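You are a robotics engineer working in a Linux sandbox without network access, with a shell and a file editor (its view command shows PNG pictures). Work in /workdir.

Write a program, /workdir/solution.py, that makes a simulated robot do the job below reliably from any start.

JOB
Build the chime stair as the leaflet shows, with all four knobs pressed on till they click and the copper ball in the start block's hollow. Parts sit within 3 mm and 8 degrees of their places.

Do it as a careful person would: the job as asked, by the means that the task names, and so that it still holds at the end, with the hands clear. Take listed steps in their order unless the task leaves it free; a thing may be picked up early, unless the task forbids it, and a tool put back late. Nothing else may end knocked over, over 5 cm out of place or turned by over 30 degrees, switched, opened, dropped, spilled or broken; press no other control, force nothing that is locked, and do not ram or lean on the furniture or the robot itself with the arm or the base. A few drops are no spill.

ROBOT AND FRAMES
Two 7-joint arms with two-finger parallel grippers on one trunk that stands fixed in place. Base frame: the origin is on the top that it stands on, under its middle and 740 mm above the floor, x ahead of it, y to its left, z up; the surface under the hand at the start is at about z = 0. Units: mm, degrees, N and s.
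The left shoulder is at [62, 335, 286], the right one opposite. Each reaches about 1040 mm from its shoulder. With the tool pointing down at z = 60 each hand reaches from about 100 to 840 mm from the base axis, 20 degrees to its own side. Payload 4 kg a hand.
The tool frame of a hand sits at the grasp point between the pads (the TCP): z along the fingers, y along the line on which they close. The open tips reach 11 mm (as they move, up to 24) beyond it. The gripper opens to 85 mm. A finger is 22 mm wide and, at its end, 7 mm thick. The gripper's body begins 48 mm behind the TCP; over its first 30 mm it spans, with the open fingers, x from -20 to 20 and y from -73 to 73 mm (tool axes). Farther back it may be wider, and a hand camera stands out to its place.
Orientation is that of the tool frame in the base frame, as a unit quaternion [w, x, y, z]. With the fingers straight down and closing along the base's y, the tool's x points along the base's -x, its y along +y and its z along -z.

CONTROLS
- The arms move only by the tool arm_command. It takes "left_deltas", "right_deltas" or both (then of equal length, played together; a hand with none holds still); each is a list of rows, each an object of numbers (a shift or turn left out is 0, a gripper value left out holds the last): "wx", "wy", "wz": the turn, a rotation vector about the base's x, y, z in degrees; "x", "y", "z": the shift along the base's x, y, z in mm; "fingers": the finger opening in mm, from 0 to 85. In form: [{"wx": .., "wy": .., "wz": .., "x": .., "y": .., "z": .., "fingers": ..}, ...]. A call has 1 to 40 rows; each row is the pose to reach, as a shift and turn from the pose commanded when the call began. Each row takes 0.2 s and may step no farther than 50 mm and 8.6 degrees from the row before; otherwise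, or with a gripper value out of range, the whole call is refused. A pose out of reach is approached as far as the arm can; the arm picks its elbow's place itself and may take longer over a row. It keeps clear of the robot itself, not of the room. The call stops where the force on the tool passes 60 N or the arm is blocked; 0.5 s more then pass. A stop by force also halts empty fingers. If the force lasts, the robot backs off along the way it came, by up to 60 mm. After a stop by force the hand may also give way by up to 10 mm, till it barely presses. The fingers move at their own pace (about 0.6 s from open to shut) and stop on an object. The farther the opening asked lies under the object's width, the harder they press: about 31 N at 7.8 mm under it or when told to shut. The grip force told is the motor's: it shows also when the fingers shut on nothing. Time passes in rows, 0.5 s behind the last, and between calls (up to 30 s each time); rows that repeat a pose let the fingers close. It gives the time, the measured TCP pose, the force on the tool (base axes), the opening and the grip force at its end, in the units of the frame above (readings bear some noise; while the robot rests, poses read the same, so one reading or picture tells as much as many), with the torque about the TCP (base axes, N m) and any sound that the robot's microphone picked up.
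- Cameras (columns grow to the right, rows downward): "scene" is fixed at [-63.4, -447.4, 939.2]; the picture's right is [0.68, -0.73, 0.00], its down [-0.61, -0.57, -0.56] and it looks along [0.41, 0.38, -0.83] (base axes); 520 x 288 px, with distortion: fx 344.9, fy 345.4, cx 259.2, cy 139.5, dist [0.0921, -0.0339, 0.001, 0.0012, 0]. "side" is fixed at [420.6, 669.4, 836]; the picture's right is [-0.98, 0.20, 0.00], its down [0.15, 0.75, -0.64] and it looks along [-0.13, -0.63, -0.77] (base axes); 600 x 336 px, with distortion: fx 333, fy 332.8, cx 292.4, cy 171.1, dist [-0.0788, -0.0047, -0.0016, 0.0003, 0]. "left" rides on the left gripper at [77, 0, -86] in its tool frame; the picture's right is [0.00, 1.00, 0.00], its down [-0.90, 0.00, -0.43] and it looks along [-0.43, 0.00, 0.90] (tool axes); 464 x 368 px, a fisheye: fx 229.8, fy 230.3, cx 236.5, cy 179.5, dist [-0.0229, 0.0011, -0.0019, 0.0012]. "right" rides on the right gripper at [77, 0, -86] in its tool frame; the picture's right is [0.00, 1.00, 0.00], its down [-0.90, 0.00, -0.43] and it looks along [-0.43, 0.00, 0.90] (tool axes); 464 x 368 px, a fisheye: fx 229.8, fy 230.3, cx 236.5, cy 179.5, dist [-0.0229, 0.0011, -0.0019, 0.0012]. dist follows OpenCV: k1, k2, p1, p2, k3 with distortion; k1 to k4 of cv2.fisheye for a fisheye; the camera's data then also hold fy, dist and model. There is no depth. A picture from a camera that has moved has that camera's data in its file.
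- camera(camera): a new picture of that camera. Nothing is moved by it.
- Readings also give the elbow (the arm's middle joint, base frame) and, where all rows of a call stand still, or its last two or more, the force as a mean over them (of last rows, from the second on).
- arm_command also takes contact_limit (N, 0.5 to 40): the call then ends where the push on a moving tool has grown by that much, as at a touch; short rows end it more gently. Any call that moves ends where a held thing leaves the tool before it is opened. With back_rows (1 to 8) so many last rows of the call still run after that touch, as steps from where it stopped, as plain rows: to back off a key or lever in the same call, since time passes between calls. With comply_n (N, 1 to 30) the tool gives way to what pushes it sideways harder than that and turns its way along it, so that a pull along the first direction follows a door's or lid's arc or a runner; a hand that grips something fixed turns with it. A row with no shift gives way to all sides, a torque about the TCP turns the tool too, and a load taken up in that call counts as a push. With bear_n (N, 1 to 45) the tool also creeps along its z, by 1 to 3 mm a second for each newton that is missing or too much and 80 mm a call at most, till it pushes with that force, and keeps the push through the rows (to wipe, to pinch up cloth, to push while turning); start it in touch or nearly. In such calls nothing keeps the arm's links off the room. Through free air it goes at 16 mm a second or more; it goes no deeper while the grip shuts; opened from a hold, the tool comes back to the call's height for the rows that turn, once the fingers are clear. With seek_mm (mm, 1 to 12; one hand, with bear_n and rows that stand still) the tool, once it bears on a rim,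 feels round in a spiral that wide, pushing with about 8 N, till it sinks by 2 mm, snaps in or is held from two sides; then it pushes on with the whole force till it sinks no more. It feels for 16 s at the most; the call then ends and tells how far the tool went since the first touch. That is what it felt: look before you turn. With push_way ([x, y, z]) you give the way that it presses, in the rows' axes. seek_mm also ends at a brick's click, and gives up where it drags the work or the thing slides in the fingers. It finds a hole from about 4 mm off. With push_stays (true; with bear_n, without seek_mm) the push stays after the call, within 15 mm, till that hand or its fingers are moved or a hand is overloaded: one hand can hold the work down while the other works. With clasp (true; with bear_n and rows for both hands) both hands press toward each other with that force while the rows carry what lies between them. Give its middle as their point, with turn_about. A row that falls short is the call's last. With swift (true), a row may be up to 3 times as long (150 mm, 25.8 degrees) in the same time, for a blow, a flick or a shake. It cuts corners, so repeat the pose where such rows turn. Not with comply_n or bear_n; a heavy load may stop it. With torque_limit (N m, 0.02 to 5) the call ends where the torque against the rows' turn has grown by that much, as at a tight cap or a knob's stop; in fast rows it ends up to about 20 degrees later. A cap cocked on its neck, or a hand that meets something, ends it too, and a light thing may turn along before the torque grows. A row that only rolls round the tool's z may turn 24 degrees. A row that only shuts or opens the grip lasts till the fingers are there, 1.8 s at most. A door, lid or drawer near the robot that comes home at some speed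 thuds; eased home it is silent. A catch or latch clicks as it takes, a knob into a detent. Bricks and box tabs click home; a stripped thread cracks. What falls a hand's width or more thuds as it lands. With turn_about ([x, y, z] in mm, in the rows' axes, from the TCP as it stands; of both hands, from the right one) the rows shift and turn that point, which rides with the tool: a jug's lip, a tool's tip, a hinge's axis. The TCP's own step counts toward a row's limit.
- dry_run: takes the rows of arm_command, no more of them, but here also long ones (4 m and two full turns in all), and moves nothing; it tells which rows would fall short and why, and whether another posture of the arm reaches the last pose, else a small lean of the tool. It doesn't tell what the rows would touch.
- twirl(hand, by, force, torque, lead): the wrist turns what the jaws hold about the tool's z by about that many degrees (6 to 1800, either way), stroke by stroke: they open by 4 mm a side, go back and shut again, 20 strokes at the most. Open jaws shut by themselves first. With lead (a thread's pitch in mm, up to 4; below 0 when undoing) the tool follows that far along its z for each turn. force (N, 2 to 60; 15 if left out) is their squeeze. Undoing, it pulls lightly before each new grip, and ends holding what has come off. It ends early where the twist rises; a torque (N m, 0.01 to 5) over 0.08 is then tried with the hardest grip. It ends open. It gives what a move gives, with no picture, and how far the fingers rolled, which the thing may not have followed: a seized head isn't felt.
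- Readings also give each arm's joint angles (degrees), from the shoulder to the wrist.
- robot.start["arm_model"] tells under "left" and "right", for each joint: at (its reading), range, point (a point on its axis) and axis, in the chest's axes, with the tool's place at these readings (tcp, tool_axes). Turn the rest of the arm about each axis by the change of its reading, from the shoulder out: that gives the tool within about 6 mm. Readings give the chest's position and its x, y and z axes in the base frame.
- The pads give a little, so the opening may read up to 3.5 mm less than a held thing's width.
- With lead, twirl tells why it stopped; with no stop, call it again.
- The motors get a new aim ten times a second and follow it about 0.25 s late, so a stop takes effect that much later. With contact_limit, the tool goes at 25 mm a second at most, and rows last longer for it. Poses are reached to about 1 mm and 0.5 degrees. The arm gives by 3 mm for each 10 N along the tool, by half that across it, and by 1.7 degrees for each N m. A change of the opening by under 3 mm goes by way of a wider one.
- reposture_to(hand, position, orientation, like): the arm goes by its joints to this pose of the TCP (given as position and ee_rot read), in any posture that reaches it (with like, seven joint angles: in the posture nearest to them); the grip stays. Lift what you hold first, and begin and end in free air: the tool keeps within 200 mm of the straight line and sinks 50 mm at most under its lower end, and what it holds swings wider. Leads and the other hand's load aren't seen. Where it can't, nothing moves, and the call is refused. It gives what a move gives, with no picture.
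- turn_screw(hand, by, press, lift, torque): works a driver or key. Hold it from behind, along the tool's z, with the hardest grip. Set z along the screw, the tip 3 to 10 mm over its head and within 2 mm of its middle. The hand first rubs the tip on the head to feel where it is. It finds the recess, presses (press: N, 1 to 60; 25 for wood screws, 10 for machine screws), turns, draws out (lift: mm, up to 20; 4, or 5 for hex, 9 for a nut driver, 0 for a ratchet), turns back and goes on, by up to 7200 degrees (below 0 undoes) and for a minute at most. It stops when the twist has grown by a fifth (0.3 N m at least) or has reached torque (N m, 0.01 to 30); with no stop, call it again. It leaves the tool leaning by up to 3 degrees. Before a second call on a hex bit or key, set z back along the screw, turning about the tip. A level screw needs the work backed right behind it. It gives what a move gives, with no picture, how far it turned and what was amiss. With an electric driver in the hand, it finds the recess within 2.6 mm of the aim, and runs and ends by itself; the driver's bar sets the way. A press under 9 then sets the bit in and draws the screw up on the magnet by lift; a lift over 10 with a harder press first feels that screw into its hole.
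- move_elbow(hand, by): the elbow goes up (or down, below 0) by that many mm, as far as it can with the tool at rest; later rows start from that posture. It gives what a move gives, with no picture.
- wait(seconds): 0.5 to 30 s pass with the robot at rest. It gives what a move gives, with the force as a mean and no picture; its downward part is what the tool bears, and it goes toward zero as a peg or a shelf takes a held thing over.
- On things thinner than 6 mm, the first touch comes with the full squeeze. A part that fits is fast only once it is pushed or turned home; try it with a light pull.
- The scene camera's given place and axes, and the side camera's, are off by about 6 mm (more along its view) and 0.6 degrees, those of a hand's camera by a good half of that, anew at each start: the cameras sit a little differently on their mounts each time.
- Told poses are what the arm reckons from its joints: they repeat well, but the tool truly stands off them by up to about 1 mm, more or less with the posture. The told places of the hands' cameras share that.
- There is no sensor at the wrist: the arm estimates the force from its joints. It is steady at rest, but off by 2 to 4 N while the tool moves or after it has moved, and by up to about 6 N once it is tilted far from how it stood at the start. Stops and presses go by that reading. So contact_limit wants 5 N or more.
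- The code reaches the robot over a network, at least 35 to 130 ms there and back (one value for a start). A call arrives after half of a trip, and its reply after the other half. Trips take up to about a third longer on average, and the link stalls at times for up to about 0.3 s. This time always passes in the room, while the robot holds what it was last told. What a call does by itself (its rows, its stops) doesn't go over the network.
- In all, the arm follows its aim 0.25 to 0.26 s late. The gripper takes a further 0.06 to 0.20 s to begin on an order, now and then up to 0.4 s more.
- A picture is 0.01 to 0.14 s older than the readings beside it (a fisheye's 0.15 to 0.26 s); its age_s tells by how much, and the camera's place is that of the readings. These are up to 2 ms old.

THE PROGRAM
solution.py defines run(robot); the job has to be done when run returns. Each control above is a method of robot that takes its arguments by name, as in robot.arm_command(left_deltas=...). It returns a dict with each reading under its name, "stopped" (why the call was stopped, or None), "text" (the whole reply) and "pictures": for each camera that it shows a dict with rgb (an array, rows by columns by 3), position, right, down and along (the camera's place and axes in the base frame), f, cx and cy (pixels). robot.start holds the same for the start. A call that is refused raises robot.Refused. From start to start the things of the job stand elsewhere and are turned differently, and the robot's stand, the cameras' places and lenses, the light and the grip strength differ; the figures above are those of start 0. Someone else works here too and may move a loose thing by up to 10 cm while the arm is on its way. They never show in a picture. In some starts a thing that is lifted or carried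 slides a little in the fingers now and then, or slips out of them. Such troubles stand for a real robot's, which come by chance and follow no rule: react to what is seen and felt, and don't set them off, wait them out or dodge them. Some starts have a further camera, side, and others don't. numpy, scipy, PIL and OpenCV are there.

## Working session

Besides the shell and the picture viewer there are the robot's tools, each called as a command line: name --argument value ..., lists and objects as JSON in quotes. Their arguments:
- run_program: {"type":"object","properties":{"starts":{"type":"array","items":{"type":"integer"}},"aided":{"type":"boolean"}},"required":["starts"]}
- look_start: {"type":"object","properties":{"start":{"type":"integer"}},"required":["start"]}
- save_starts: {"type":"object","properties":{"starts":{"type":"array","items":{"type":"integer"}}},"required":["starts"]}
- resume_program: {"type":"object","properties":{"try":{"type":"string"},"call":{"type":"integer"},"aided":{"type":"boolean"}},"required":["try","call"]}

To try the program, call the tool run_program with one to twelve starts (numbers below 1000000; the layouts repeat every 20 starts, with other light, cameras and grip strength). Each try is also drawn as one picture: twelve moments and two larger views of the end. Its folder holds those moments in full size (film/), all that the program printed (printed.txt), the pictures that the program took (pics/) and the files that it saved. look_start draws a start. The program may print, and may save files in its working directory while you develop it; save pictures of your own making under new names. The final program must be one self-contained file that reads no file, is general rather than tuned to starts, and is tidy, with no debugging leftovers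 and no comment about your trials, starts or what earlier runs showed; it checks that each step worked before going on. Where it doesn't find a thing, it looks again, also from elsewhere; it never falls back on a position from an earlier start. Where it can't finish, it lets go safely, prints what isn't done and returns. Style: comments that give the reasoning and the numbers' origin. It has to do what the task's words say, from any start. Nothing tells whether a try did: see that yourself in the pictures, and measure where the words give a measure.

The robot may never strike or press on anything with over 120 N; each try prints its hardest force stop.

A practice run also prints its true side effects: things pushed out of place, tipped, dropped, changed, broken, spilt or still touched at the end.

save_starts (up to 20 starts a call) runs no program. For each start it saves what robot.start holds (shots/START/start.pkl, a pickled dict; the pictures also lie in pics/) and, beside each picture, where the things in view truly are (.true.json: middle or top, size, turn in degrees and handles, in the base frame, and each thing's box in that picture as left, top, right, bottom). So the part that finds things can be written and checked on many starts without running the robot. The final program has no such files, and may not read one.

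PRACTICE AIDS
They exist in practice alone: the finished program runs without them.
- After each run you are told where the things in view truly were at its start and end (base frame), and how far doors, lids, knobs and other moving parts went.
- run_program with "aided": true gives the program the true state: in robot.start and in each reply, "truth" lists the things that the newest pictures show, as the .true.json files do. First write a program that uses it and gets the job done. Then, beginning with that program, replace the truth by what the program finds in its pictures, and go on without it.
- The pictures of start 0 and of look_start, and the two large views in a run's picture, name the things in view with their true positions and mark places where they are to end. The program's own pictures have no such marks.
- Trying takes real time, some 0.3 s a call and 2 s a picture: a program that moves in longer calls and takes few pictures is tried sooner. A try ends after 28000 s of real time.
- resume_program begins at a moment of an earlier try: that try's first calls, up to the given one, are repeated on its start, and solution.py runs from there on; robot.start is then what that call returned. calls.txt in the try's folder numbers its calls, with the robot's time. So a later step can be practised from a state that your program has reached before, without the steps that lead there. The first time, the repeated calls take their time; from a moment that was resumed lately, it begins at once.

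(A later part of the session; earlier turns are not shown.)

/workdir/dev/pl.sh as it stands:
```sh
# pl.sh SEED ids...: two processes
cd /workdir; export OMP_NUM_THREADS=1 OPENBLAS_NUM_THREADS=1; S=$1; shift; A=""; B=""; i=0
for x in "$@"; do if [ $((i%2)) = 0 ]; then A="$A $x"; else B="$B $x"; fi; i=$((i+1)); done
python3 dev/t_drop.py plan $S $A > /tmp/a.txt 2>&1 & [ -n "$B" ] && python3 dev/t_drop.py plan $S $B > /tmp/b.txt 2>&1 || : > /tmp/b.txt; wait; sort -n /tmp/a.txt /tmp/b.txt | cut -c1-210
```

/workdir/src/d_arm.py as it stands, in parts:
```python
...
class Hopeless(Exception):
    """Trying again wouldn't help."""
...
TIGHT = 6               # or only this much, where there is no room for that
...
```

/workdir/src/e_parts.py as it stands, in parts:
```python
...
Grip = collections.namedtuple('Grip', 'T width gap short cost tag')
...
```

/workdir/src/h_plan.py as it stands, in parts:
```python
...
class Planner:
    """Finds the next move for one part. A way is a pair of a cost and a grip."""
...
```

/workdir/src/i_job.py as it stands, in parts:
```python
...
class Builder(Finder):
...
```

run_program --starts '[60,61,64,65,66,67,69,70,72,73,74,75]' --aided true

```text
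start 60: the program ran to its end; ended at 1413 s after 501 calls; force stops 0; side effects: none; picture: runs/015_start60/film.png
truly, at the start (base frame, mm): chime stair base middle [325.0, -7.0, 11.0], turned -85.0 degrees; stepped stringer middle [410.0, 298.0, 42.0], turned -91.0 degrees; stepped stringer middle [464.0, 297.0, 42.0], turned -91.0 degrees; start block middle [484.0, -80.0, 53.0], turned 5.0 degrees; end box middle [187.0, -172.0, 25.0], turned -176.0 degrees; red chime bar middle [288.0, 274.0, 16.0], turned -91.0 degrees; orange chime bar middle [290.0, 424.0, 16.0], turned -91.0 degrees; yellow chime bar middle [287.0, 174.0, 16.0], turned -91.0 degrees; green chime bar middle [289.0, 374.0, 16.0], turned -91.0 degrees; blue chime bar middle [287.0, 224.0, 16.0], turned -91.0 degrees; purple chime bar middle [289.0, 324.0, 16.0], turned -91.0 degrees; copper ball middle [389.0, -242.0, 10.0], turned 158.0 degrees; sloping fence middle [427.0, -310.0, 46.0], turned -90.0 degrees; sloping fence middle [481.0, -310.0, 46.0], turned -90.0 degrees; push-on knob middle [465.0, 58.0, 7.0], turned -57.0 degrees; push-on knob middle [265.0, -385.0, 11.0], turned -101.0 degrees
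truly, at the end (base frame, mm): chime stair base middle [325.0, -7.0, 11.0], turned -85.0 degrees; stepped stringer middle [380.0, 185.0, 24.0], turned -88.0 degrees; stepped stringer middle [290.0, -10.0, 54.0], turned -80.0 degrees; start block middle [484.0, -80.0, 53.0], turned 5.0 degrees; end box middle [187.0, -172.0, 25.0], turned -176.0 degrees; red chime bar middle [288.0, 274.0, 16.0], turned -89.0 degrees; orange chime bar middle [290.0, 424.0, 16.0], turned -91.0 degrees; yellow chime bar middle [287.0, 174.0, 16.0], turned -91.0 degrees; green chime bar middle [289.0, 374.0, 16.0], turned -91.0 degrees; blue chime bar middle [288.0, 224.0, 18.0], turned -91.0 degrees; purple chime bar middle [289.0, 324.0, 16.0], turned -91.0 degrees; copper ball middle [389.0, -242.0, 10.0], turned 158.0 degrees; sloping fence middle [427.0, -310.0, 46.0], turned -90.0 degrees; sloping fence middle [481.0, -310.0, 46.0], turned -90.0 degrees; push-on knob middle [134.0, -411.0, 7.0], turned -176.0 degrees; push-on knob middle [465.0, 58.0, 7.0], turned -57.0 degrees
The stringer: dropped on purpose.
The stringer: it is not where it was.
Not built in: stringer, purple bar, blue bar, green bar, yellow bar, orange bar, red bar, start block, end box, ball, fence, fence, knob, knob, knob, knob

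start 61: the program ran to its end; ended at 3476 s after 1302 calls; force stops 1, the hardest at 77 N; side effects: none; picture: runs/015_start61/film.png
truly, at the start (base frame, mm): chime stair base middle [326.0, -7.0, 11.0], turned -91.0 degrees; stepped stringer middle [411.0, 315.0, 42.0], turned -92.0 degrees; stepped stringer middle [465.0, 314.0, 42.0], turned -92.0 degrees; start block middle [332.0, -405.0, 57.0], turned 12.0 degrees; end box middle [163.0, -326.0, 25.0], turned 138.0 degrees; red chime bar middle [288.0, 294.0, 16.0], turned -92.0 degrees; orange chime bar middle [292.0, 443.0, 16.0], turned -92.0 degrees; yellow chime bar middle [286.0, 194.0, 16.0], turned -92.0 degrees; green chime bar middle [291.0, 393.0, 16.0], turned -92.0 degrees; blue chime bar middle [287.0, 244.0, 16.0], turned -92.0 degrees; purple chime bar middle [290.0, 343.0, 16.0], turned -92.0 degrees; copper ball middle [339.0, -190.0, 10.0], turned -85.0 degrees; sloping fence middle [427.0, -310.0, 46.0], turned -90.0 degrees; sloping fence middle [481.0, -310.0, 46.0], turned -90.0 degrees; push-on knob middle [523.0, -274.0, 7.0], turned 166.0 degrees; push-on knob middle [430.0, -10.0, 7.0], turned 165.0 degrees
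truly, at the end (base frame, mm): chime stair base middle [305.0, -10.0, 11.0], turned -96.0 degrees; stepped stringer middle [300.0, -6.0, 33.0], turned -91.0 degrees; stepped stringer middle [328.0, 23.0, 52.0], turned -103.0 degrees; start block middle [317.0, 193.0, 29.0], turned -83.0 degrees; end box middle [294.0, -115.0, 41.0], turned -96.0 degrees; red chime bar middle [287.0, 82.0, 60.0], turned -79.0 degrees; orange chime bar middle [285.0, 54.0, 59.0], turned -72.0 degrees; yellow chime bar middle [287.0, 44.0, 51.0], turned -100.0 degrees; green chime bar middle [291.0, 26.0, 46.0], turned -118.0 degrees; blue chime bar middle [290.0, -3.0, 43.0], turned -116.0 degrees; purple chime bar middle [288.0, -45.0, 40.0], turned -88.0 degrees; sloping fence middle [393.0, -8.0, 22.0], turned -108.0 degrees; sloping fence middle [431.0, 21.0, 13.0], turned -84.0 degrees; push-on knob middle [682.0, -167.0, 7.0], turned 63.0 degrees; chime bar tray middle [338.0, 369.0, 7.0], turned -83.0 degrees; chime stair leaflet middle [653.0, 420.0, 133.0], turned -90.0 degrees
The purple bar: dropped on purpose.
The blue bar: dropped on purpose.
The blue bar: it lies otherwise than it seemed.
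The yellow bar: dropped on purpose.
The fence: dropped on purpose.
The knob: dropped on purpose.
The knob: no way to take it was found.
The knob: no way to take it was found.
The knob: it lies otherwise than it seemed.
The knob: no way to take it was found.
The knob: no way to take it was found.
The knob: no way to take it was found.
The knob: no way to take it was found.
The knob: the grip missed.
The knob: the grip missed.
The knob: the grip missed.
The knob: the grip missed.
The knob: it lies otherwise than it seemed.
The knob: it is not where it was.
The knob: the stair has been moved.
The knob: stopped (right hand): the force on the tool passed its limit at 77 N (the readings are from after the stop); the commanded pose is now the measured one.
The knob: it lies otherwise than it seemed.
The knob: no way to take it was found.
The knob: it lies otherwise than it seemed.
The knob: it lies otherwise than it seemed.
The knob: it is not where it was.
The knob: something is in the way.
The knob: something is in the way.
The knob: it lies otherwise than it seemed.
The knob: something is in the way.
The knob: it lies otherwise than it seemed.
The knob: it is not where it was.
The knob: it lies otherwise than it seemed.
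The knob: it is not where it was.
The knob: it lies otherwise than it seemed.
The knob: it is not where it was.
The knob: it lies otherwise than it seemed.
The knob: it is not where it was.
The knob: it lies otherwise than it seemed.
The knob: it is not where it was.
The knob: it lies otherwise than it seemed.
The knob: it is not where it was.
The knob: no way to take it was found.
The knob: it is not where it was.
The knob: it lies otherwise than it seemed.
The knob: it is not where it was.
The knob: it lies otherwise than it seemed.
The knob: it lies otherwise than it seemed.
The knob: it is not where it was.
The knob: it is not where it was.
The knob: it is not where it was.
The knob: it lies otherwise than it seemed.
The knob: it lies otherwise than it seemed.
The knob: it lies otherwise than it seemed.
The knob: it lies otherwise than it seemed.
The knob: something is in the way.
The knob: it is not where it was.
The knob: it lies otherwise than it seemed.
The knob: it is not where it was.
Not built in: knob, knob, knob

start 64: the program ran to its end; ended at 1584 s after 813 calls; force stops 0; side effects: none; picture: runs/015_start64/film.png
truly, at the start (base frame, mm): chime stair base middle [320.0, -105.0, 11.0], turned -90.0 degrees; stepped stringer middle [403.0, 237.0, 42.0], turned -83.0 degrees; stepped stringer middle [457.0, 244.0, 42.0], turned -83.0 degrees; start block middle [251.0, -461.0, 57.0], turned 59.0 degrees; end box middle [193.0, -209.0, 25.0], turned 3.0 degrees; red chime bar middle [285.0, 198.0, 16.0], turned -83.0 degrees; orange chime bar middle [267.0, 347.0, 16.0], turned -83.0 degrees; yellow chime bar middle [297.0, 98.0, 16.0], turned -83.0 degrees; green chime bar middle [273.0, 297.0, 16.0], turned -83.0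 degrees; blue chime bar middle [291.0, 148.0, 16.0], turned -83.0 degrees; purple chime bar middle [279.0, 247.0, 16.0], turned -83.0 degrees; copper ball middle [307.0, -246.0, 6.0], turned 14.0 degrees; sloping fence middle [427.0, -410.0, 46.0], turned -90.0 degrees; sloping fence middle [481.0, -410.0, 46.0], turned -90.0 degrees; push-on knob middle [322.0, -433.0, 11.0], turned 40.0 degrees; push-on knob middle [629.0, -420.0, 7.0], turned 97.0 degrees
truly, at the end (base frame, mm): chime stair base middle [320.0, -105.0, 11.0], turned -90.0 degrees; stepped stringer middle [356.0, -106.0, 54.0], turned -95.0 degrees; stepped stringer middle [285.0, -105.0, 54.0], turned -85.0 degrees; start block middle [320.0, 1.0, 69.0], turned -90.0 degrees; end box middle [320.0, -211.0, 41.0], turned -90.0 degrees; red chime bar middle [321.0, -38.0, 85.0], turned -90.0 degrees; orange chime bar middle [321.0, -66.0, 77.0], turned -90.0 degrees; yellow chime bar middle [321.0, -93.0, 69.0], turned -90.0 degrees; green chime bar middle [321.0, -119.0, 61.0], turned -89.0 degrees; blue chime bar middle [321.0, -146.0, 53.0], turned -90.0 degrees; purple chime bar middle [321.0, -172.0, 45.0], turned -90.0 degrees; copper ball middle [319.0, 13.0, 98.0], turned -23.0 degrees; sloping fence middle [304.0, -105.0, 80.0], turned -90.0 degrees; sloping fence middle [336.0, -105.0, 80.0], turned -90.0 degrees; push-on knob middle [336.0, -203.0, 65.0], turned 59.0 degrees; push-on knob middle [304.0, -203.0, 65.0], turned 98.0 degrees
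The ball: dropped on purpose.
The fence: dropped on purpose.
The fence: it lies otherwise than it seemed.
The fence: dropped on purpose.
The fence: it lies otherwise than it seemed.
The fence: it lies otherwise than it seemed.
The fence: it lies otherwise than it seemed.
The fence: it lies otherwise than it seemed.
The fence: it lies otherwise than it seemed.
The knob: dropped on purpose.
The knob: dropped on purpose.
The knob: dropped on purpose.
The chime stair is built.

start 65: the program ran to its end; ended at 1567 s after 715 calls; force stops 0; side effects: none; picture: runs/015_start65/film.png
truly, at the start (base frame, mm): chime stair base middle [270.0, -55.0, 11.0], turned -90.0 degrees; stepped stringer middle [358.0, 266.0, 42.0], turned -89.0 degrees; stepped stringer middle [412.0, 267.0, 42.0], turned -89.0 degrees; start block middle [611.0, -319.0, 53.0], turned 160.0 degrees; end box middle [411.0, -13.0, 25.0], turned 147.0 degrees; red chime bar middle [236.0, 239.0, 16.0], turned -89.0 degrees; orange chime bar middle [234.0, 389.0, 16.0], turned -89.0 degrees; yellow chime bar middle [238.0, 139.0, 16.0], turned -89.0 degrees; green chime bar middle [235.0, 339.0, 16.0], turned -89.0 degrees; blue chime bar middle [237.0, 189.0, 16.0], turned -89.0 degrees; purple chime bar middle [235.0, 289.0, 16.0], turned -89.0 degrees; copper ball middle [136.0, -165.0, 6.0], turned 179.0 degrees; sloping fence middle [377.0, -360.0, 46.0], turned -90.0 degrees; sloping fence middle [431.0, -360.0, 46.0], turned -90.0 degrees; push-on knob middle [321.0, -542.0, 7.0], turned 172.0 degrees; push-on knob middle [160.0, -58.0, 7.0], turned 29.0 degrees
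truly, at the end (base frame, mm): chime stair base middle [270.0, -55.0, 11.0], turned -90.0 degrees; stepped stringer middle [305.0, -55.0, 54.0], turned -95.0 degrees; stepped stringer middle [235.0, -55.0, 54.0], turned -85.0 degrees; start block middle [270.0, 51.0, 69.0], turned -90.0 degrees; end box middle [270.0, -161.0, 41.0], turned -90.0 degrees; red chime bar middle [270.0, 13.0, 85.0], turned -90.0 degrees; orange chime bar middle [271.0, -15.0, 77.0], turned -89.0 degrees; yellow chime bar middle [270.0, -41.0, 69.0], turned -90.0 degrees; green chime bar middle [270.0, -69.0, 61.0], turned -90.0 degrees; blue chime bar middle [270.0, -95.0, 53.0], turned -90.0 degrees; purple chime bar middle [271.0, -123.0, 45.0], turned -90.0 degrees; sloping fence middle [267.0, -168.0, 49.0], turned -109.0 degrees; sloping fence middle [431.0, -360.0, 46.0], turned -90.0 degrees; push-on knob middle [321.0, -542.0, 7.0], turned 172.0 degrees; push-on knob middle [160.0, -58.0, 7.0], turned 29.0 degrees; push-on knob middle [536.0, -332.0, 7.0], turned -112.0 degrees
The stringer: dropped on purpose.
The blue bar: dropped on purpose.
The orange bar: dropped on purpose.
The end box: dropped on purpose.
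The fence: dropped on purpose.
The fence: it lies otherwise than it seemed.
The fence: it lies otherwise than it seemed.
The fence: it lies otherwise than it seemed.
The fence: it lies otherwise than it seemed.
The fence: it lies otherwise than it seemed.
The fence: it lies otherwise than it seemed.
The fence: it lies otherwise than it seemed.
The fence: it lies otherwise than it seemed.
The fence: it lies otherwise than it seemed.
The fence: it lies otherwise than it seemed.
The fence: it lies otherwise than it seemed.
The fence: it lies otherwise than it seemed.
The fence: it lies otherwise than it seemed.
Not built in: fence, fence, knob, knob, knob, knob

start 66: the program ran to its end; ended at 1648 s after 803 calls; force stops 0; side effects: none; picture: runs/015_start66/film.png
truly, at the start (base frame, mm): chime stair base middle [349.0, -55.0, 11.0], turned -86.0 degrees; stepped stringer middle [363.0, 282.0, 42.0], turned -88.0 degrees; stepped stringer middle [417.0, 283.0, 42.0], turned -88.0 degrees; start block middle [142.0, 42.0, 53.0], turned -109.0 degrees; end box middle [536.0, -329.0, 25.0], turned -62.0 degrees; red chime bar middle [241.0, 254.0, 16.0], turned -88.0 degrees; orange chime bar middle [237.0, 404.0, 16.0], turned -88.0 degrees; yellow chime bar middle [244.0, 154.0, 16.0], turned -88.0 degrees; green chime bar middle [239.0, 354.0, 16.0], turned -88.0 degrees; blue chime bar middle [243.0, 204.0, 16.0], turned -88.0 degrees; purple chime bar middle [240.0, 304.0, 16.0], turned -88.0 degrees; copper ball middle [195.0, -349.0, 10.0], turned -84.0 degrees; sloping fence middle [377.0, -360.0, 46.0], turned -90.0 degrees; sloping fence middle [431.0, -360.0, 46.0], turned -90.0 degrees; push-on knob middle [226.0, -494.0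, 11.0], turned -22.0 degrees; push-on knob middle [342.0, -295.0, 11.0], turned 16.0 degrees
truly, at the end (base frame, mm): chime stair base middle [349.0, -55.0, 11.0], turned -86.0 degrees; stepped stringer middle [314.0, -57.0, 54.0], turned -82.0 degrees; stepped stringer middle [384.0, -53.0, 54.0], turned -91.0 degrees; start block middle [342.0, 51.0, 69.0], turned -86.0 degrees; end box middle [356.0, -161.0, 41.0], turned -86.0 degrees; red chime bar middle [344.0, 12.0, 85.0], turned -87.0 degrees; orange chime bar middle [347.0, -15.0, 77.0], turned -87.0 degrees; yellow chime bar middle [349.0, -41.0, 69.0], turned -87.0 degrees; green chime bar middle [350.0, -68.0, 61.0], turned -87.0 degrees; blue chime bar middle [352.0, -96.0, 53.0], turned -86.0 degrees; purple chime bar middle [354.0, -123.0, 45.0], turned -87.0 degrees; copper ball middle [342.0, 64.0, 98.0], turned -165.0 degrees; sloping fence middle [333.0, -55.0, 80.0], turned -86.0 degrees; sloping fence middle [365.0, -53.0, 80.0], turned -86.0 degrees; push-on knob middle [371.0, -152.0, 65.0], turned 51.0 degrees; push-on knob middle [359.0, 44.0, 122.0], turned 53.0 degrees
The stringer: dropped on purpose.
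The green bar: dropped on purpose.
The red bar: dropped on purpose.
The red bar: the fingers have no room.
The start block: dropped on purpose.
The end box: dropped on purpose.
The knob: dropped on purpose.
The chime stair is built.

start 67: the program ran to its end; ended at 1691 s after 833 calls; force stops 0; side effects: none; picture: runs/015_start67/film.png
truly, at the start (base frame, mm): chime stair base middle [345.0, -26.0, 11.0], turned 177.0 degrees; stepped stringer middle [427.0, 250.0, 42.0], turned -90.0 degrees; stepped stringer middle [481.0, 250.0, 42.0], turned -90.0 degrees; start block middle [393.0, -163.0, 53.0], turned 162.0 degrees; end box middle [163.0, -324.0, 25.0], turned -67.0 degrees; red chime bar middle [305.0, 225.0, 16.0], turned -90.0 degrees; orange chime bar middle [305.0, 375.0, 16.0], turned -90.0 degrees; yellow chime bar middle [305.0, 125.0, 16.0], turned -90.0 degrees; green chime bar middle [305.0, 325.0, 16.0], turned -90.0 degrees; blue chime bar middle [305.0, 175.0, 16.0], turned -90.0 degrees; purple chime bar middle [305.0, 275.0, 16.0], turned -90.0 degrees; copper ball middle [150.0, -513.0, 6.0], turned -153.0 degrees; sloping fence middle [427.0, -360.0, 46.0], turned -90.0 degrees; sloping fence middle [481.0, -360.0, 46.0], turned -90.0 degrees; push-on knob middle [453.0, -166.0, 7.0], turned 84.0 degrees; push-on knob middle [326.0, -409.0, 11.0], turned 93.0 degrees
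truly, at the end (base frame, mm): chime stair base middle [345.0, -26.0, 11.0], turned 177.0 degrees; stepped stringer middle [343.0, -61.0, 54.0], turned 172.0 degrees; stepped stringer middle [347.0, 9.0, 54.0], turned -178.0 degrees; start block middle [450.0, -31.0, 69.0], turned 177.0 degrees; end box middle [239.0, -21.0, 41.0], turned 178.0 degrees; red chime bar middle [414.0, -30.0, 91.0], turned 171.0 degrees; orange chime bar middle [386.0, -28.0, 77.0], turned 176.0 degrees; yellow chime bar middle [358.0, -27.0, 69.0], turned 177.0 degrees; green chime bar middle [331.0, -26.0, 61.0], turned 176.0 degrees; blue chime bar middle [304.0, -23.0, 53.0], turned 177.0 degrees; purple chime bar middle [278.0, -23.0, 45.0], turned 177.0 degrees; sloping fence middle [345.0, -10.0, 80.0], turned 177.0 degrees; sloping fence middle [344.0, -42.0, 80.0], turned 177.0 degrees; push-on knob middle [443.0, -15.0, 122.0], turned 59.0 degrees; push-on knob middle [442.0, -47.0, 122.0], turned 137.0 degrees; push-on knob middle [248.0, -5.0, 65.0], turned 78.0 degrees
The stringer: it slipped out of the fingers.
The purple bar: dropped on purpose.
The red bar: dropped on purpose.
The fence: it slipped out of the fingers.
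The knob: dropped on purpose.
The knob: the fingers have no room.
The knob: it lies otherwise than it seemed.
The knob: no way to take it was found.
The knob: no way to take it was found.
The knob: no way to take it was found.
The knob: the fingers have no room.
The knob: dropped on purpose.
The knob: dropped on purpose.
The chime stair is built.

start 69: the program ran to its end; ended at 2371 s after 1101 calls; force stops 0; side effects: none; picture: runs/015_start69/film.png
truly, at the start (base frame, mm): chime stair base middle [228.0, 101.0, 11.0], turned 150.0 degrees; stepped stringer middle [421.0, 403.0, 42.0], turned -90.0 degrees; stepped stringer middle [475.0, 403.0, 42.0], turned -90.0 degrees; start block middle [283.0, -233.0, 57.0], turned 107.0 degrees; end box middle [468.0, -17.0, 25.0], turned -112.0 degrees; red chime bar middle [299.0, 378.0, 16.0], turned -90.0 degrees; orange chime bar middle [298.0, 528.0, 16.0], turned -90.0 degrees; yellow chime bar middle [299.0, 278.0, 16.0], turned -90.0 degrees; green chime bar middle [298.0, 478.0, 16.0], turned -90.0 degrees; blue chime bar middle [299.0, 328.0, 16.0], turned -90.0 degrees; purple chime bar middle [299.0, 428.0, 16.0], turned -90.0 degrees; copper ball middle [183.0, -77.0, 6.0], turned -5.0 degrees; sloping fence middle [427.0, -210.0, 46.0], turned -90.0 degrees; sloping fence middle [481.0, -210.0, 46.0], turned -90.0 degrees; push-on knob middle [385.0, -198.0, 11.0], turned -60.0 degrees; push-on knob middle [480.0, 149.0, 7.0], turned -48.0 degrees
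truly, at the end (base frame, mm): chime stair base middle [228.0, 101.0, 11.0], turned 150.0 degrees; stepped stringer middle [210.0, 71.0, 54.0], turned 145.0 degrees; stepped stringer middle [246.0, 132.0, 54.0], turned 155.0 degrees; start block middle [320.0, 48.0, 69.0], turned 150.0 degrees; end box middle [136.0, 155.0, 41.0], turned 150.0 degrees; red chime bar middle [287.0, 66.0, 85.0], turned 150.0 degrees; orange chime bar middle [263.0, 80.0, 77.0], turned 149.0 degrees; yellow chime bar middle [240.0, 95.0, 69.0], turned 149.0 degrees; green chime bar middle [216.0, 108.0, 61.0], turned 150.0 degrees; blue chime bar middle [194.0, 122.0, 53.0], turned 149.0 degrees; purple chime bar middle [171.0, 136.0, 45.0], turned 149.0 degrees; sloping fence middle [237.0, 115.0, 80.0], turned 150.0 degrees; sloping fence middle [221.0, 88.0, 80.0], turned 150.0 degrees; push-on knob middle [151.0, 165.0, 65.0], turned -90.0 degrees; push-on knob middle [321.0, 66.0, 122.0], turned -28.0 degrees; push-on knob middle [135.0, 137.0, 65.0], turned -136.0 degrees
The stringer: dropped on purpose.
The stringer: it is not where it was.
The purple bar: dropped on purpose.
The blue bar: dropped on purpose.
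The red bar: it slipped out of the fingers.
The red bar: the grip missed.
The red bar: it lies otherwise than it seemed.
The red bar: it lies otherwise than it seemed.
The end box: something is in the way.
The end box: it is not where it was.
The end box: dropped on purpose.
The fence: dropped on purpose.
The fence: it lies otherwise than it seemed.
The fence: it lies otherwise than it seemed.
The knob: dropped on purpose.
The chime stair is built.

start 70: the program ran to its end; ended at 2265 s after 940 calls; force stops 0; side effects: none; picture: runs/015_start70/film.png
truly, at the start (base frame, mm): chime stair base middle [330.0, 197.0, 11.0], turned -94.0 degrees; stepped stringer middle [400.0, 537.0, 42.0], turned -82.0 degrees; stepped stringer middle [454.0, 544.0, 42.0], turned -82.0 degrees; start block middle [179.0, 31.0, 53.0], turned 176.0 degrees; end box middle [135.0, -241.0, 25.0], turned 49.0 degrees; red chime bar middle [283.0, 496.0, 16.0], turned -82.0 degrees; orange chime bar middle [263.0, 645.0, 16.0], turned -82.0 degrees; yellow chime bar middle [296.0, 397.0, 16.0], turned -82.0 degrees; green chime bar middle [269.0, 595.0, 16.0], turned -82.0 degrees; blue chime bar middle [289.0, 447.0, 16.0], turned -82.0 degrees; purple chime bar middle [276.0, 546.0, 16.0], turned -82.0 degrees; copper ball middle [212.0, 101.0, 6.0], turned 130.0 degrees; sloping fence middle [427.0, -110.0, 46.0], turned -90.0 degrees; sloping fence middle [481.0, -110.0, 46.0], turned -90.0 degrees; push-on knob middle [332.0, -243.0, 11.0], turned 3.0 degrees; push-on knob middle [490.0, 157.0, 7.0], turned 23.0 degrees
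truly, at the end (base frame, mm): chime stair base middle [330.0, 197.0, 11.0], turned -94.0 degrees; stepped stringer middle [295.0, 199.0, 54.0], turned -89.0 degrees; stepped stringer middle [366.0, 195.0, 54.0], turned -98.0 degrees; start block middle [337.0, 303.0, 69.0], turned -93.0 degrees; end box middle [324.0, 92.0, 41.0], turned -94.0 degrees; red chime bar middle [335.0, 264.0, 85.0], turned -94.0 degrees; orange chime bar middle [334.0, 237.0, 77.0], turned -94.0 degrees; yellow chime bar middle [331.0, 210.0, 69.0], turned -93.0 degrees; green chime bar middle [329.0, 183.0, 61.0], turned -93.0 degrees; blue chime bar middle [328.0, 157.0, 53.0], turned -94.0 degrees; purple chime bar middle [326.0, 130.0, 45.0], turned -93.0 degrees; sloping fence middle [346.0, 197.0, 80.0], turned -94.0 degrees; sloping fence middle [314.0, 199.0, 80.0], turned -94.0 degrees; push-on knob middle [324.0, 99.0, 31.0], turned -97.0 degrees; chime bar tray middle [339.0, 529.0, 7.0], turned -82.0 degrees; fence parts tray middle [365.0, -110.0, 37.0], turned -90.0 degrees
The stringer: dropped on purpose.
The green bar: dropped on purpose.
The end box: dropped on purpose.
The ball: it is not where it was.
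The knob: dropped on purpose.
The knob: dropped on purpose.
The knob: it lies otherwise than it seemed.
The knob: no way to take it was found.
The knob: no way to take it was found.
The knob: no way to take it was found.
The knob: no way to take it was found.
The knob: no way to take it was found.
The knob: no way to take it was found.
The knob: no way to take it was found.
The knob: no way to take it was found.
The knob: it lies otherwise than it seemed.
The knob: no way to take it was found.
The knob: dropped on purpose.
Not built in: knob

start 72: the program ran to its end; ended at 2481 s after 1166 calls; force stops 0; side effects: none; picture: runs/015_start72/film.png
truly, at the start (base frame, mm): chime stair base middle [329.0, 27.0, 11.0], turned -171.0 degrees; stepped stringer middle [427.0, 300.0, 42.0], turned -90.0 degrees; stepped stringer middle [481.0, 300.0, 42.0], turned -90.0 degrees; start block middle [363.0, -391.0, 57.0], turned -8.0 degrees; end box middle [281.0, -130.0, 25.0], turned -157.0 degrees; red chime bar middle [305.0, 275.0, 16.0], turned -90.0 degrees; orange chime bar middle [305.0, 425.0, 16.0], turned -90.0 degrees; yellow chime bar middle [305.0, 175.0, 16.0], turned -90.0 degrees; green chime bar middle [305.0, 375.0, 16.0], turned -90.0 degrees; blue chime bar middle [305.0, 225.0, 16.0], turned -90.0 degrees; purple chime bar middle [305.0, 325.0, 16.0], turned -90.0 degrees; copper ball middle [177.0, -162.0, 6.0], turned -140.0 degrees; sloping fence middle [427.0, -310.0, 46.0], turned -90.0 degrees; sloping fence middle [481.0, -310.0, 46.0], turned -90.0 degrees; push-on knob middle [247.0, -477.0, 7.0], turned 26.0 degrees; push-on knob middle [481.0, -135.0, 7.0], turned 48.0 degrees
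truly, at the end (base frame, mm): chime stair base middle [329.0, 27.0, 11.0], turned -171.0 degrees; stepped stringer middle [323.0, 62.0, 54.0], turned -166.0 degrees; stepped stringer middle [335.0, -8.0, 54.0], turned -175.0 degrees; start block middle [434.0, 45.0, 69.0], turned -171.0 degrees; end box middle [225.0, 10.0, 41.0], turned -171.0 degrees; red chime bar middle [396.0, 38.0, 85.0], turned -170.0 degrees; orange chime bar middle [369.0, 33.0, 77.0], turned -170.0 degrees; yellow chime bar middle [343.0, 29.0, 69.0], turned -170.0 degrees; green chime bar middle [316.0, 24.0, 61.0], turned -170.0 degrees; blue chime bar middle [289.0, 21.0, 53.0], turned -170.0 degrees; purple chime bar middle [263.0, 15.0, 45.0], turned -170.0 degrees; sloping fence middle [327.0, 43.0, 80.0], turned -170.0 degrees; sloping fence middle [333.0, 11.0, 80.0], turned -170.0 degrees; push-on knob middle [238.0, -483.0, 7.0], turned -8.0 degrees; push-on knob middle [423.0, 59.0, 122.0], turned 49.0 degrees; push-on knob middle [429.0, 28.0, 122.0], turned -103.0 degrees
The stringer: dropped on purpose.
The orange bar: the fingers have no room.
The orange bar: dropped on purpose.
The red bar: dropped on purpose.
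The fence: it slipped out of the fingers.
The fence: it slipped out of the fingers.
The knob: the fingers have no room.
The knob: dropped on purpose.
The knob: it is not where it was.
The knob: something is in the way.
The knob: the grip missed.
The knob: it is not where it was.
The knob: it lies otherwise than it seemed.
The knob: no way to take it was found.
The knob: no way to take it was found.
The knob: no way to take it was found.
The knob: no way to take it was found.
The knob: no way to take it was found.
The knob: no way to take it was found.
The knob: no way to take it was found.
The knob: no way to take it was found.
The knob: it is not where it was.
The knob: dropped on purpose.
The knob: it lies otherwise than it seemed.
The knob: it lies otherwise than it seemed.
The knob: it lies otherwise than it seemed.
The knob: it lies otherwise than it seemed.
The knob: it lies otherwise than it seemed.
The knob: it lies otherwise than it seemed.
The knob: it lies otherwise than it seemed.
The knob: it lies otherwise than it seemed.
Not built in: knob, knob

start 73: the program ran to its end; ended at 1622 s after 496 calls; force stops 0; side effects: none; picture: runs/015_start73/film.png
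truly, at the start (base frame, mm): chime stair base middle [231.0, 19.0, 11.0], turned 1.0 degrees; stepped stringer middle [408.0, 316.0, 42.0], turned -86.0 degrees; stepped stringer middle [462.0, 320.0, 42.0], turned -86.0 degrees; start block middle [165.0, -441.0, 53.0], turned 97.0 degrees; end box middle [328.0, -327.0, 29.0], turned 123.0 degrees; red chime bar middle [288.0, 283.0, 16.0], turned -86.0 degrees; orange chime bar middle [278.0, 433.0, 16.0], turned -86.0 degrees; yellow chime bar middle [294.0, 183.0, 16.0], turned -86.0 degrees; green chime bar middle [281.0, 383.0, 16.0], turned -86.0 degrees; blue chime bar middle [291.0, 233.0, 16.0], turned -86.0 degrees; purple chime bar middle [284.0, 333.0, 16.0], turned -86.0 degrees; copper ball middle [383.0, -405.0, 10.0], turned -109.0 degrees; sloping fence middle [427.0, -310.0, 46.0], turned -90.0 degrees; sloping fence middle [481.0, -310.0, 46.0], turned -90.0 degrees; push-on knob middle [615.0, -316.0, 7.0], turned 122.0 degrees; push-on knob middle [362.0, -542.0, 7.0], turned 139.0 degrees
truly, at the end (base frame, mm): chime stair base middle [231.0, 19.0, 11.0], turned 1.0 degrees; stepped stringer middle [195.0, 128.0, 6.0], turned -17.0 degrees; stepped stringer middle [231.0, -16.0, 54.0], turned 6.0 degrees; start block middle [165.0, -441.0, 53.0], turned 97.0 degrees; end box middle [328.0, -327.0, 29.0], turned 123.0 degrees; red chime bar middle [290.0, 293.0, 16.0], turned -87.0 degrees; orange chime bar middle [284.0, 443.0, 16.0], turned -87.0 degrees; yellow chime bar middle [295.0, 190.0, 16.0], turned -103.0 degrees; green chime bar middle [286.0, 393.0, 16.0], turned -87.0 degrees; blue chime bar middle [292.0, 243.0, 16.0], turned -87.0 degrees; purple chime bar middle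 [288.0, 343.0, 16.0], turned -87.0 degrees; copper ball middle [383.0, -405.0, 10.0], turned -109.0 degrees; sloping fence middle [427.0, -310.0, 46.0], turned -90.0 degrees; sloping fence middle [481.0, -310.0, 46.0], turned -90.0 degrees; push-on knob middle [615.0, -316.0, 7.0], turned 122.0 degrees; push-on knob middle [362.0, -542.0, 7.0], turned 139.0 degrees
The stringer: dropped on purpose.
The stringer: it is not where it was.
The stringer: the grip missed.
The stringer: the fingers have no room.
The stringer: the grip missed.
Not built in: stringer, purple bar, blue bar, green bar, yellow bar, orange bar, red bar, start block, end box, ball, fence, fence, knob, knob, knob, knob

start 74: the program ran to its end; ended at 1388 s after 680 calls; force stops 0; side effects: none; picture: runs/015_start74/film.png
truly, at the start (base frame, mm): chime stair base middle [279.0, -31.0, 11.0], turned -178.0 degrees; stepped stringer middle [395.0, 294.0, 42.0], turned -80.0 degrees; stepped stringer middle [448.0, 304.0, 42.0], turned -80.0 degrees; start block middle [176.0, -201.0, 53.0], turned -38.0 degrees; end box middle [203.0, -528.0, 25.0], turned -124.0 degrees; red chime bar middle [279.0, 249.0, 16.0], turned -80.0 degrees; orange chime bar middle [254.0, 397.0, 16.0], turned -80.0 degrees; yellow chime bar middle [296.0, 150.0, 16.0], turned -80.0 degrees; green chime bar middle [262.0, 348.0, 16.0], turned -80.0 degrees; blue chime bar middle [288.0, 200.0, 16.0], turned -80.0 degrees; purple chime bar middle [271.0, 298.0, 16.0], turned -80.0 degrees; copper ball middle [460.0, -73.0, 6.0], turned 162.0 degrees; sloping fence middle [427.0, -360.0, 46.0], turned -90.0 degrees; sloping fence middle [481.0, -360.0, 46.0], turned -90.0 degrees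; push-on knob middle [313.0, -337.0, 11.0], turned 57.0 degrees; push-on knob middle [176.0, -284.0, 7.0], turned 107.0 degrees
truly, at the end (base frame, mm): chime stair base middle [279.0, -31.0, 11.0], turned -178.0 degrees; stepped stringer middle [278.0, 4.0, 54.0], turned -173.0 degrees; stepped stringer middle [281.0, -66.0, 54.0], turned 177.0 degrees; start block middle [385.0, -27.0, 69.0], turned -177.0 degrees; end box middle [173.0, -35.0, 41.0], turned -178.0 degrees; red chime bar middle [347.0, -28.0, 85.0], turned -177.0 degrees; orange chime bar middle [320.0, -30.0, 77.0], turned -177.0 degrees; yellow chime bar middle [293.0, -31.0, 69.0], turned -177.0 degrees; green chime bar middle [266.0, -31.0, 61.0], turned -177.0 degrees; blue chime bar middle [239.0, -33.0, 53.0], turned -178.0 degrees; purple chime bar middle [212.0, -34.0, 45.0], turned -178.0 degrees; copper ball middle [396.0, -27.0, 98.0], turned 155.0 degrees; sloping fence middle [275.0, -31.0, 73.0], turned -161.0 degrees; sloping fence middle [481.0, -360.0, 46.0], turned -90.0 degrees; push-on knob middle [313.0, -337.0, 11.0], turned 57.0 degrees; push-on knob middle [176.0, -284.0, 7.0], turned 107.0 degrees
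The blue bar: dropped on purpose.
The green bar: dropped on purpose.
The yellow bar: dropped on purpose.
The red bar: dropped on purpose.
The fence: dropped on purpose.
The fence: it lies otherwise than it seemed.
The fence: it lies otherwise than it seemed.
The fence: it lies otherwise than it seemed.
The fence: it lies otherwise than it seemed.
The fence: it lies otherwise than it seemed.
The fence: it lies otherwise than it seemed.
The fence: it lies otherwise than it seemed.
The fence: it lies otherwise than it seemed.
The fence: it lies otherwise than it seemed.
The fence: it lies otherwise than it seemed.
The fence: it lies otherwise than it seemed.
The fence: it lies otherwise than it seemed.
The fence: it lies otherwise than it seemed.
Not built in: fence, fence, knob, knob, knob, knob

start 75: the program ran to its end; ended at 2168 s after 1099 calls; force stops 0; side effects: none; picture: runs/015_start75/film.png
truly, at the start (base frame, mm): chime stair base middle [231.0, 108.0, 11.0], turned -17.0 degrees; stepped stringer middle [408.0, 409.0, 42.0], turned -87.0 degrees; stepped stringer middle [461.0, 412.0, 42.0], turned -87.0 degrees; start block middle [446.0, 10.0, 53.0], turned -37.0 degrees; end box middle [178.0, -155.0, 25.0], turned 94.0 degrees; red chime bar middle [287.0, 379.0, 16.0], turned -87.0 degrees; orange chime bar middle [280.0, 528.0, 16.0], turned -87.0 degrees; yellow chime bar middle [291.0, 279.0, 16.0], turned -87.0 degrees; green chime bar middle [282.0, 478.0, 16.0], turned -87.0 degrees; blue chime bar middle [289.0, 329.0, 16.0], turned -87.0 degrees; purple chime bar middle [284.0, 428.0, 16.0], turned -87.0 degrees; copper ball middle [397.0, -90.0, 10.0], turned -140.0 degrees; sloping fence middle [427.0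, -210.0, 46.0], turned -90.0 degrees; sloping fence middle [481.0, -210.0, 46.0], turned -90.0 degrees; push-on knob middle [191.0, -39.0, 7.0], turned 152.0 degrees; push-on knob middle [303.0, -329.0, 11.0], turned 129.0 degrees
truly, at the end (base frame, mm): chime stair base middle [231.0, 108.0, 11.0], turned -17.0 degrees; stepped stringer middle [241.0, 142.0, 54.0], turned -22.0 degrees; stepped stringer middle [221.0, 75.0, 54.0], turned -12.0 degrees; start block middle [129.0, 140.0, 69.0], turned -17.0 degrees; end box middle [333.0, 78.0, 41.0], turned -17.0 degrees; red chime bar middle [166.0, 128.0, 85.0], turned -16.0 degrees; orange chime bar middle [192.0, 120.0, 77.0], turned -16.0 degrees; yellow chime bar middle [219.0, 113.0, 69.0], turned -16.0 degrees; green chime bar middle [244.0, 105.0, 61.0], turned -16.0 degrees; blue chime bar middle [270.0, 97.0, 53.0], turned -16.0 degrees; purple chime bar middle [296.0, 89.0, 45.0], turned -16.0 degrees; sloping fence middle [226.0, 94.0, 80.0], turned -17.0 degrees; sloping fence middle [235.0, 124.0, 80.0], turned -17.0 degrees; push-on knob middle [320.0, 65.0, 65.0], turned 96.0 degrees; push-on knob middle [330.0, 95.0, 65.0], turned 56.0 degrees; push-on knob middle [142.0, 153.0, 122.0], turned 66.0 degrees
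The stringer: dropped on purpose.
The yellow bar: dropped on purpose.
The yellow bar: it lies otherwise than it seemed.
The yellow bar: it lies otherwise than it seemed.
The yellow bar: it lies otherwise than it seemed.
The fence: dropped on purpose.
The fence: the fingers have no room.
The fence: dropped on purpose.
The fence: it lies otherwise than it seemed.
The fence: it would not go in.
The fence: the fingers have no room.
The fence: it would not go in.
The fence: the fingers have no room.
The fence: it lies otherwise than it seemed.
The knob: dropped on purpose.
The knob: dropped on purpose.
The chime stair is built.
```

```bash
cd /workdir
cat dev/lg.py; for r in runs/015_*; do echo $r $(tail -1 $r/log.txt); done; grep -n "TROUBLE\|DROP\|^plan\|^locate\|^sight\|^flips\|^glimpses\|=====\|GAVE" runs/015_start74/log.txt | awk -F: '$1>0' | sed -n '/===== 11/,$p' | cut -c1-220 | head -50
```

```text
import sys,re
f=sys.argv[1]; f=f if '/' in f else '/workdir/runs/%s/log.txt'%f
a=int(sys.argv[2]) if len(sys.argv)>2 else 0; b=int(sys.argv[3]) if len(sys.argv)>3 else a; mode=sys.argv[4] if len(sys.argv)>4 else 's'
k=-1
for l in open(f):
    l=l.rstrip()
    if l.startswith('====='): k=int(l.split()[1])
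    if not a<=k<=b: continue
    l=re.sub(r' +',' ',l).replace('[ ','[').replace(' ]',']').replace('stopped in row','row').replace('the force on the tool changed by as much as was asked','LIMIT')
    if mode=='s' and (l.startswith(('cmd',' view','swing')) or l.startswith(' #') and 'STOP' not in l and len(l.split(']')[-1])<3): continue
    if mode=='m': l=re.sub(r'q \[.*?\]','',l)
    print(l[:int(sys.argv[5]) if len(sys.argv)>5 else 230])
runs/015_start60 END 1412.7 2332.734470844269
runs/015_start61 END 3476.4 6111.0885617733
runs/015_start64 END 1584.1 2971.7486312389374
runs/015_start65 END 1566.8 2645.0079641342163
runs/015_start66 END 1647.7 2829.064748287201
runs/015_start67 END 1691.3 4223.284042358398
runs/015_start69 END 2371.1 3701.595710515976
runs/015_start70 END 2264.5 3882.9780519008636
runs/015_start72 END 2481.0 3984.4860377311707
runs/015_start73 END 1622.0 2349.2120835781097
runs/015_start74 END 1388.3 2320.2914662361145
runs/015_start75 END 2167.9 3628.5076611042023
1305:===== 11 fence call 590 t 1113.4
1306:plan fence right 0.7 [-13.44  -0.    50.24   0.   180.     0.  ] (180, 0, 14) None
1312:sight fence 0.88 [ 0.19 -0.47  0.14 -0.01 -0.07 -0.19] [ 426.98 -359.65   10.16   -0.04   -0.08  -89.89]
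1317:sight fence 0.87 [ 0.08  0.29  0.14 -0.02 -0.09  0.02] [ 427.27 -359.74   10.3    -0.14   -0.13  -89.87]
1341:DROP 11 [ 281.66  -21.38   91.52    0.22   -0.   -176.22]
1344:TROUBLE fence dropped on purpose
1354:glimpses [((0.66), array([271., -34.,  85.])), ((0.66), array([270., -31.,  73.])), ((0.63), array([266., -35.,  89.])), ((0.6), array([282., -32.,  81.])), ((0.6), array([284., -32.,  86.]))]
1360:locate fence 0.7 [273.33 -31.41  77.02] 78 (10, 10, 10, 6, 6, 6)
1361:flips [((0.69), (-0.08), 72), ((0.61), (-0.16), 42), ((0.63), (0.17), 110), ((0.57), (-0.52), 170), ((0.72), (0.02), 107), ((0.56), (-0.39), 12), ((0.63), (0.33), 73), ((0.6), (-0.08), 138)]
1362:plan fence right 9.3 [  64.66   17.96   16.82  -36.73  126.61 -121.18] (39, 0, 0, 0) meeting [292.42 155.98  64.99  14.11  64.24 157.35] None
1370:locate fence 0.74 [274.   -31.72  77.71] 73 (10, 10, 10, 6, 6, 6)
1371:flips [((0.71), (-0.08), 70), ((0.63), (-0.2), 42), ((0.69), (0.18), 110), ((0.59), (-0.33), 157), ((0.74), (0.02), 109), ((0.6), (-0.19), 23), ((0.69), (0.03), 67), ((0.65), (-0.08), 138)]
1372:sight fence 1.0 [  -0.42    1.66   71.31    1.29 -179.88    5.19] [280.52   1.13  91.33 108.44 -21.11   2.29]
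1373:TROUBLE fence it lies otherwise than it seemed
1374:plan fence left 9.3 [ 73.08  15.55   5.02  57.41  -1.3  -17.46] (38, 180, 0, 0) meeting [456.81 211.17 133.32  61.86   3.95   3.95] None
1391:locate fence 0.65 [276.48 -31.23  77.8 ] 88 (10, 10, 10, 6, 6, 6)
1392:flips [((0.66), (0.15), 88), ((0.55), (-0.39), 34), ((0.57), (0.35), 100), ((0.56), (-0.52), 178), ((0.63), (0.22), 92), ((0.56), (-0.39), 2), ((0.58), (0.56), 79), ((0.55), (-0.28), 146)]
1393:sight fence 1.0 [  -0.48    3.98   70.48    3.53 -179.31   15.26] [268.31 -65.12  70.22  -2.43 103.31 122.16]
1394:TROUBLE fence it lies otherwise than it seemed
1395:plan fence left 9.1 [ -75.32   18.04   57.48  -36.05  126.99 -121.76] (3, 0, 0, 0) meeting [ 454.25 -155.53  124.94   45.24    2.47   19.14] None
1401:locate fence 0.79 [275.4  -31.17  75.85] 97 (10, 10, 10, 6, 6, 6)
1402:flips [((0.79), (0.22), 97), ((0.69), (-0.36), 34), ((0.69), (0.04), 89), ((0.63), (-0.44), 175), ((0.79), (-0.08), 84), ((0.64), (-0.6), 5), ((0.7), (-0.09), 91), ((0.63), (-0.63), 146)]
1403:sight fence 1.0 [-18.68   4.47   5.58  50.04 -14.68 172.11] [285.71 -64.86  80.09 -93.   -27.22   1.11]
1404:TROUBLE fence it lies otherwise than it seemed
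1405:plan fence left 8.7 [ 75.34 -18.03  13.71 -86.28  -0.5   25.59] (39, 0, 0, 0) meeting [454.26  26.1  126.63  26.78 -61.49 144.98] None
1411:locate fence 0.83 [275.26 -31.17  75.69] 97 (4, 4, 0.5, 0.15, 0.15, 4)
1412:flips [((0.79), (-0.08), 97), ((0.65), (-0.52), 33), ((0.67), (-0.09), 92), ((0.62), (-0.78), 178), ((0.78), (0.0), 83), ((0.62), (-0.7), 2), ((0.67), (0.05), 88), ((0.65), (-0.46), 147)]
1413:sight fence 1.0 [  -0.11    0.14   71.25    0.03 -179.92   -0.02] [ 264.91    2.73   71.37   -1.3   105.71 -114.43]
1414:TROUBLE fence it lies otherwise than it seemed
1415:plan fence left 8.7 [-75.34 -18.03  57.49  36.09 126.97 121.73] (3, 180, 0, 0) meeting [ 372.72  204.07   64.94  -13.57   64.33 -157.77] None
1421:locate fence 0.8 [274.76 -30.89  75.08] 87 (10, 10, 10, 6, 6, 6)
1422:flips [((0.81), (-0.09), 88), ((0.67), (-0.56), 3), ((0.68), (-0.08), 90), ((0.67), (-0.95), 144), ((0.8), (0.05), 93), ((0.67), (-0.84), 36), ((0.67), (0.0), 90), ((0.67), (-0.45), 178)]
1423:sight fence 1.0 [  0.66   3.12  70.77  -1.79 179.86  -6.58] [285.74 -64.78  76.67 -88.6  -27.74   1.19]
1424:TROUBLE fence it lies otherwise than it seemed
1425:plan fence right 9.4 [ 53.23 -18.04  20.14 -86.31  -0.43  25.52] (33, 0, 0, 0) meeting [465.78  63.91 126.63 -45.02 -19.66 -20.85] None
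1442:locate fence 0.78 [274.63 -31.31  74.37] 93 (4, 4, 0.5, 0.15, 0.15, 4)
1443:flips [((0.75), (-0.09), 93), ((0.65), (-0.4), 33), ((0.66), (-0.08), 96), ((0.6), (-0.89), 178), ((0.76), (0.05), 87), ((0.61), (-0.76), 2), ((0.66), (0.0), 84), ((0.65), (-0.29), 147)]
1444:sight fence 1.0 [ -0.54   0.8   71.08  -0.04 179.96   0.09] [ 263.35    2.54   72.22   -1.56  109.47 -109.7 ]
1445:TROUBLE fence it lies otherwise than it seemed
1446:plan fence right 8.9 [-53.22 -18.04  51.06  35.98 127.02 121.82] (9, 180, 0, 0) meeting [453.72 155.93 124.68 -40.43  19.18  20.44] None
1452:locate fence 0.8 [274.53 -31.43  73.42] 87 (4, 4, 0.5, 0.15, 0.15, 4)
1453:flips [((0.78), (-0.09), 87), ((0.64), (-1.06), 2), ((0.68), (-0.08), 84), ((0.65), (-0.38), 147), ((0.76), (0.05), 93), ((0.66), (-0.34), 33), ((0.67), (0.0), 96), ((0.63), (-0.95), 178)]
1454:sight fence 1.0 [   0.44    0.93   71.41   -0.16 -179.98    0.12] [285.51 -65.3   74.69 -88.5  -27.65   1.34]
1455:TROUBLE fence it lies otherwise than it seemed
1456:plan fence right 11.2 [ 58.88 -18.39  18.5  -82.49 -12.08  36.54] (33, 0, -15, 0) meeting [459.77 -26.87 126.81 -48.13 -12.6  -28.4 ] None
1462:locate fence 0.81 [274.15 -31.76  72.31] 91 (10, 10, 10, 6, 6, 6)
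1463:flips [((0.81), (-0.09), 91), ((0.49), (-0.55), 33), ((0.63), (-0.08), 98), ((0.67), (-1.14), 179), ((0.81), (0.05), 90), ((0.67), (-1.03), 1), ((0.67), (0.01), 95), ((0.52), (-0.45), 147)]
1464:sight fence 1.0 [  -0.56   -1.25   71.17   -1.11 -179.88   -5.19] [ 262.42    1.98   72.36   -1.93  112.52 -106.08]
1465:TROUBLE fence it lies otherwise than it seemed
1466:plan fence right 14.8 [-58.82 -18.43  52.69  48.52 119.16 109.99] (9, 180, -15, 0) meeting [ 380.18 -203.21  123.14  -39.94   10.46   28.94] None
```

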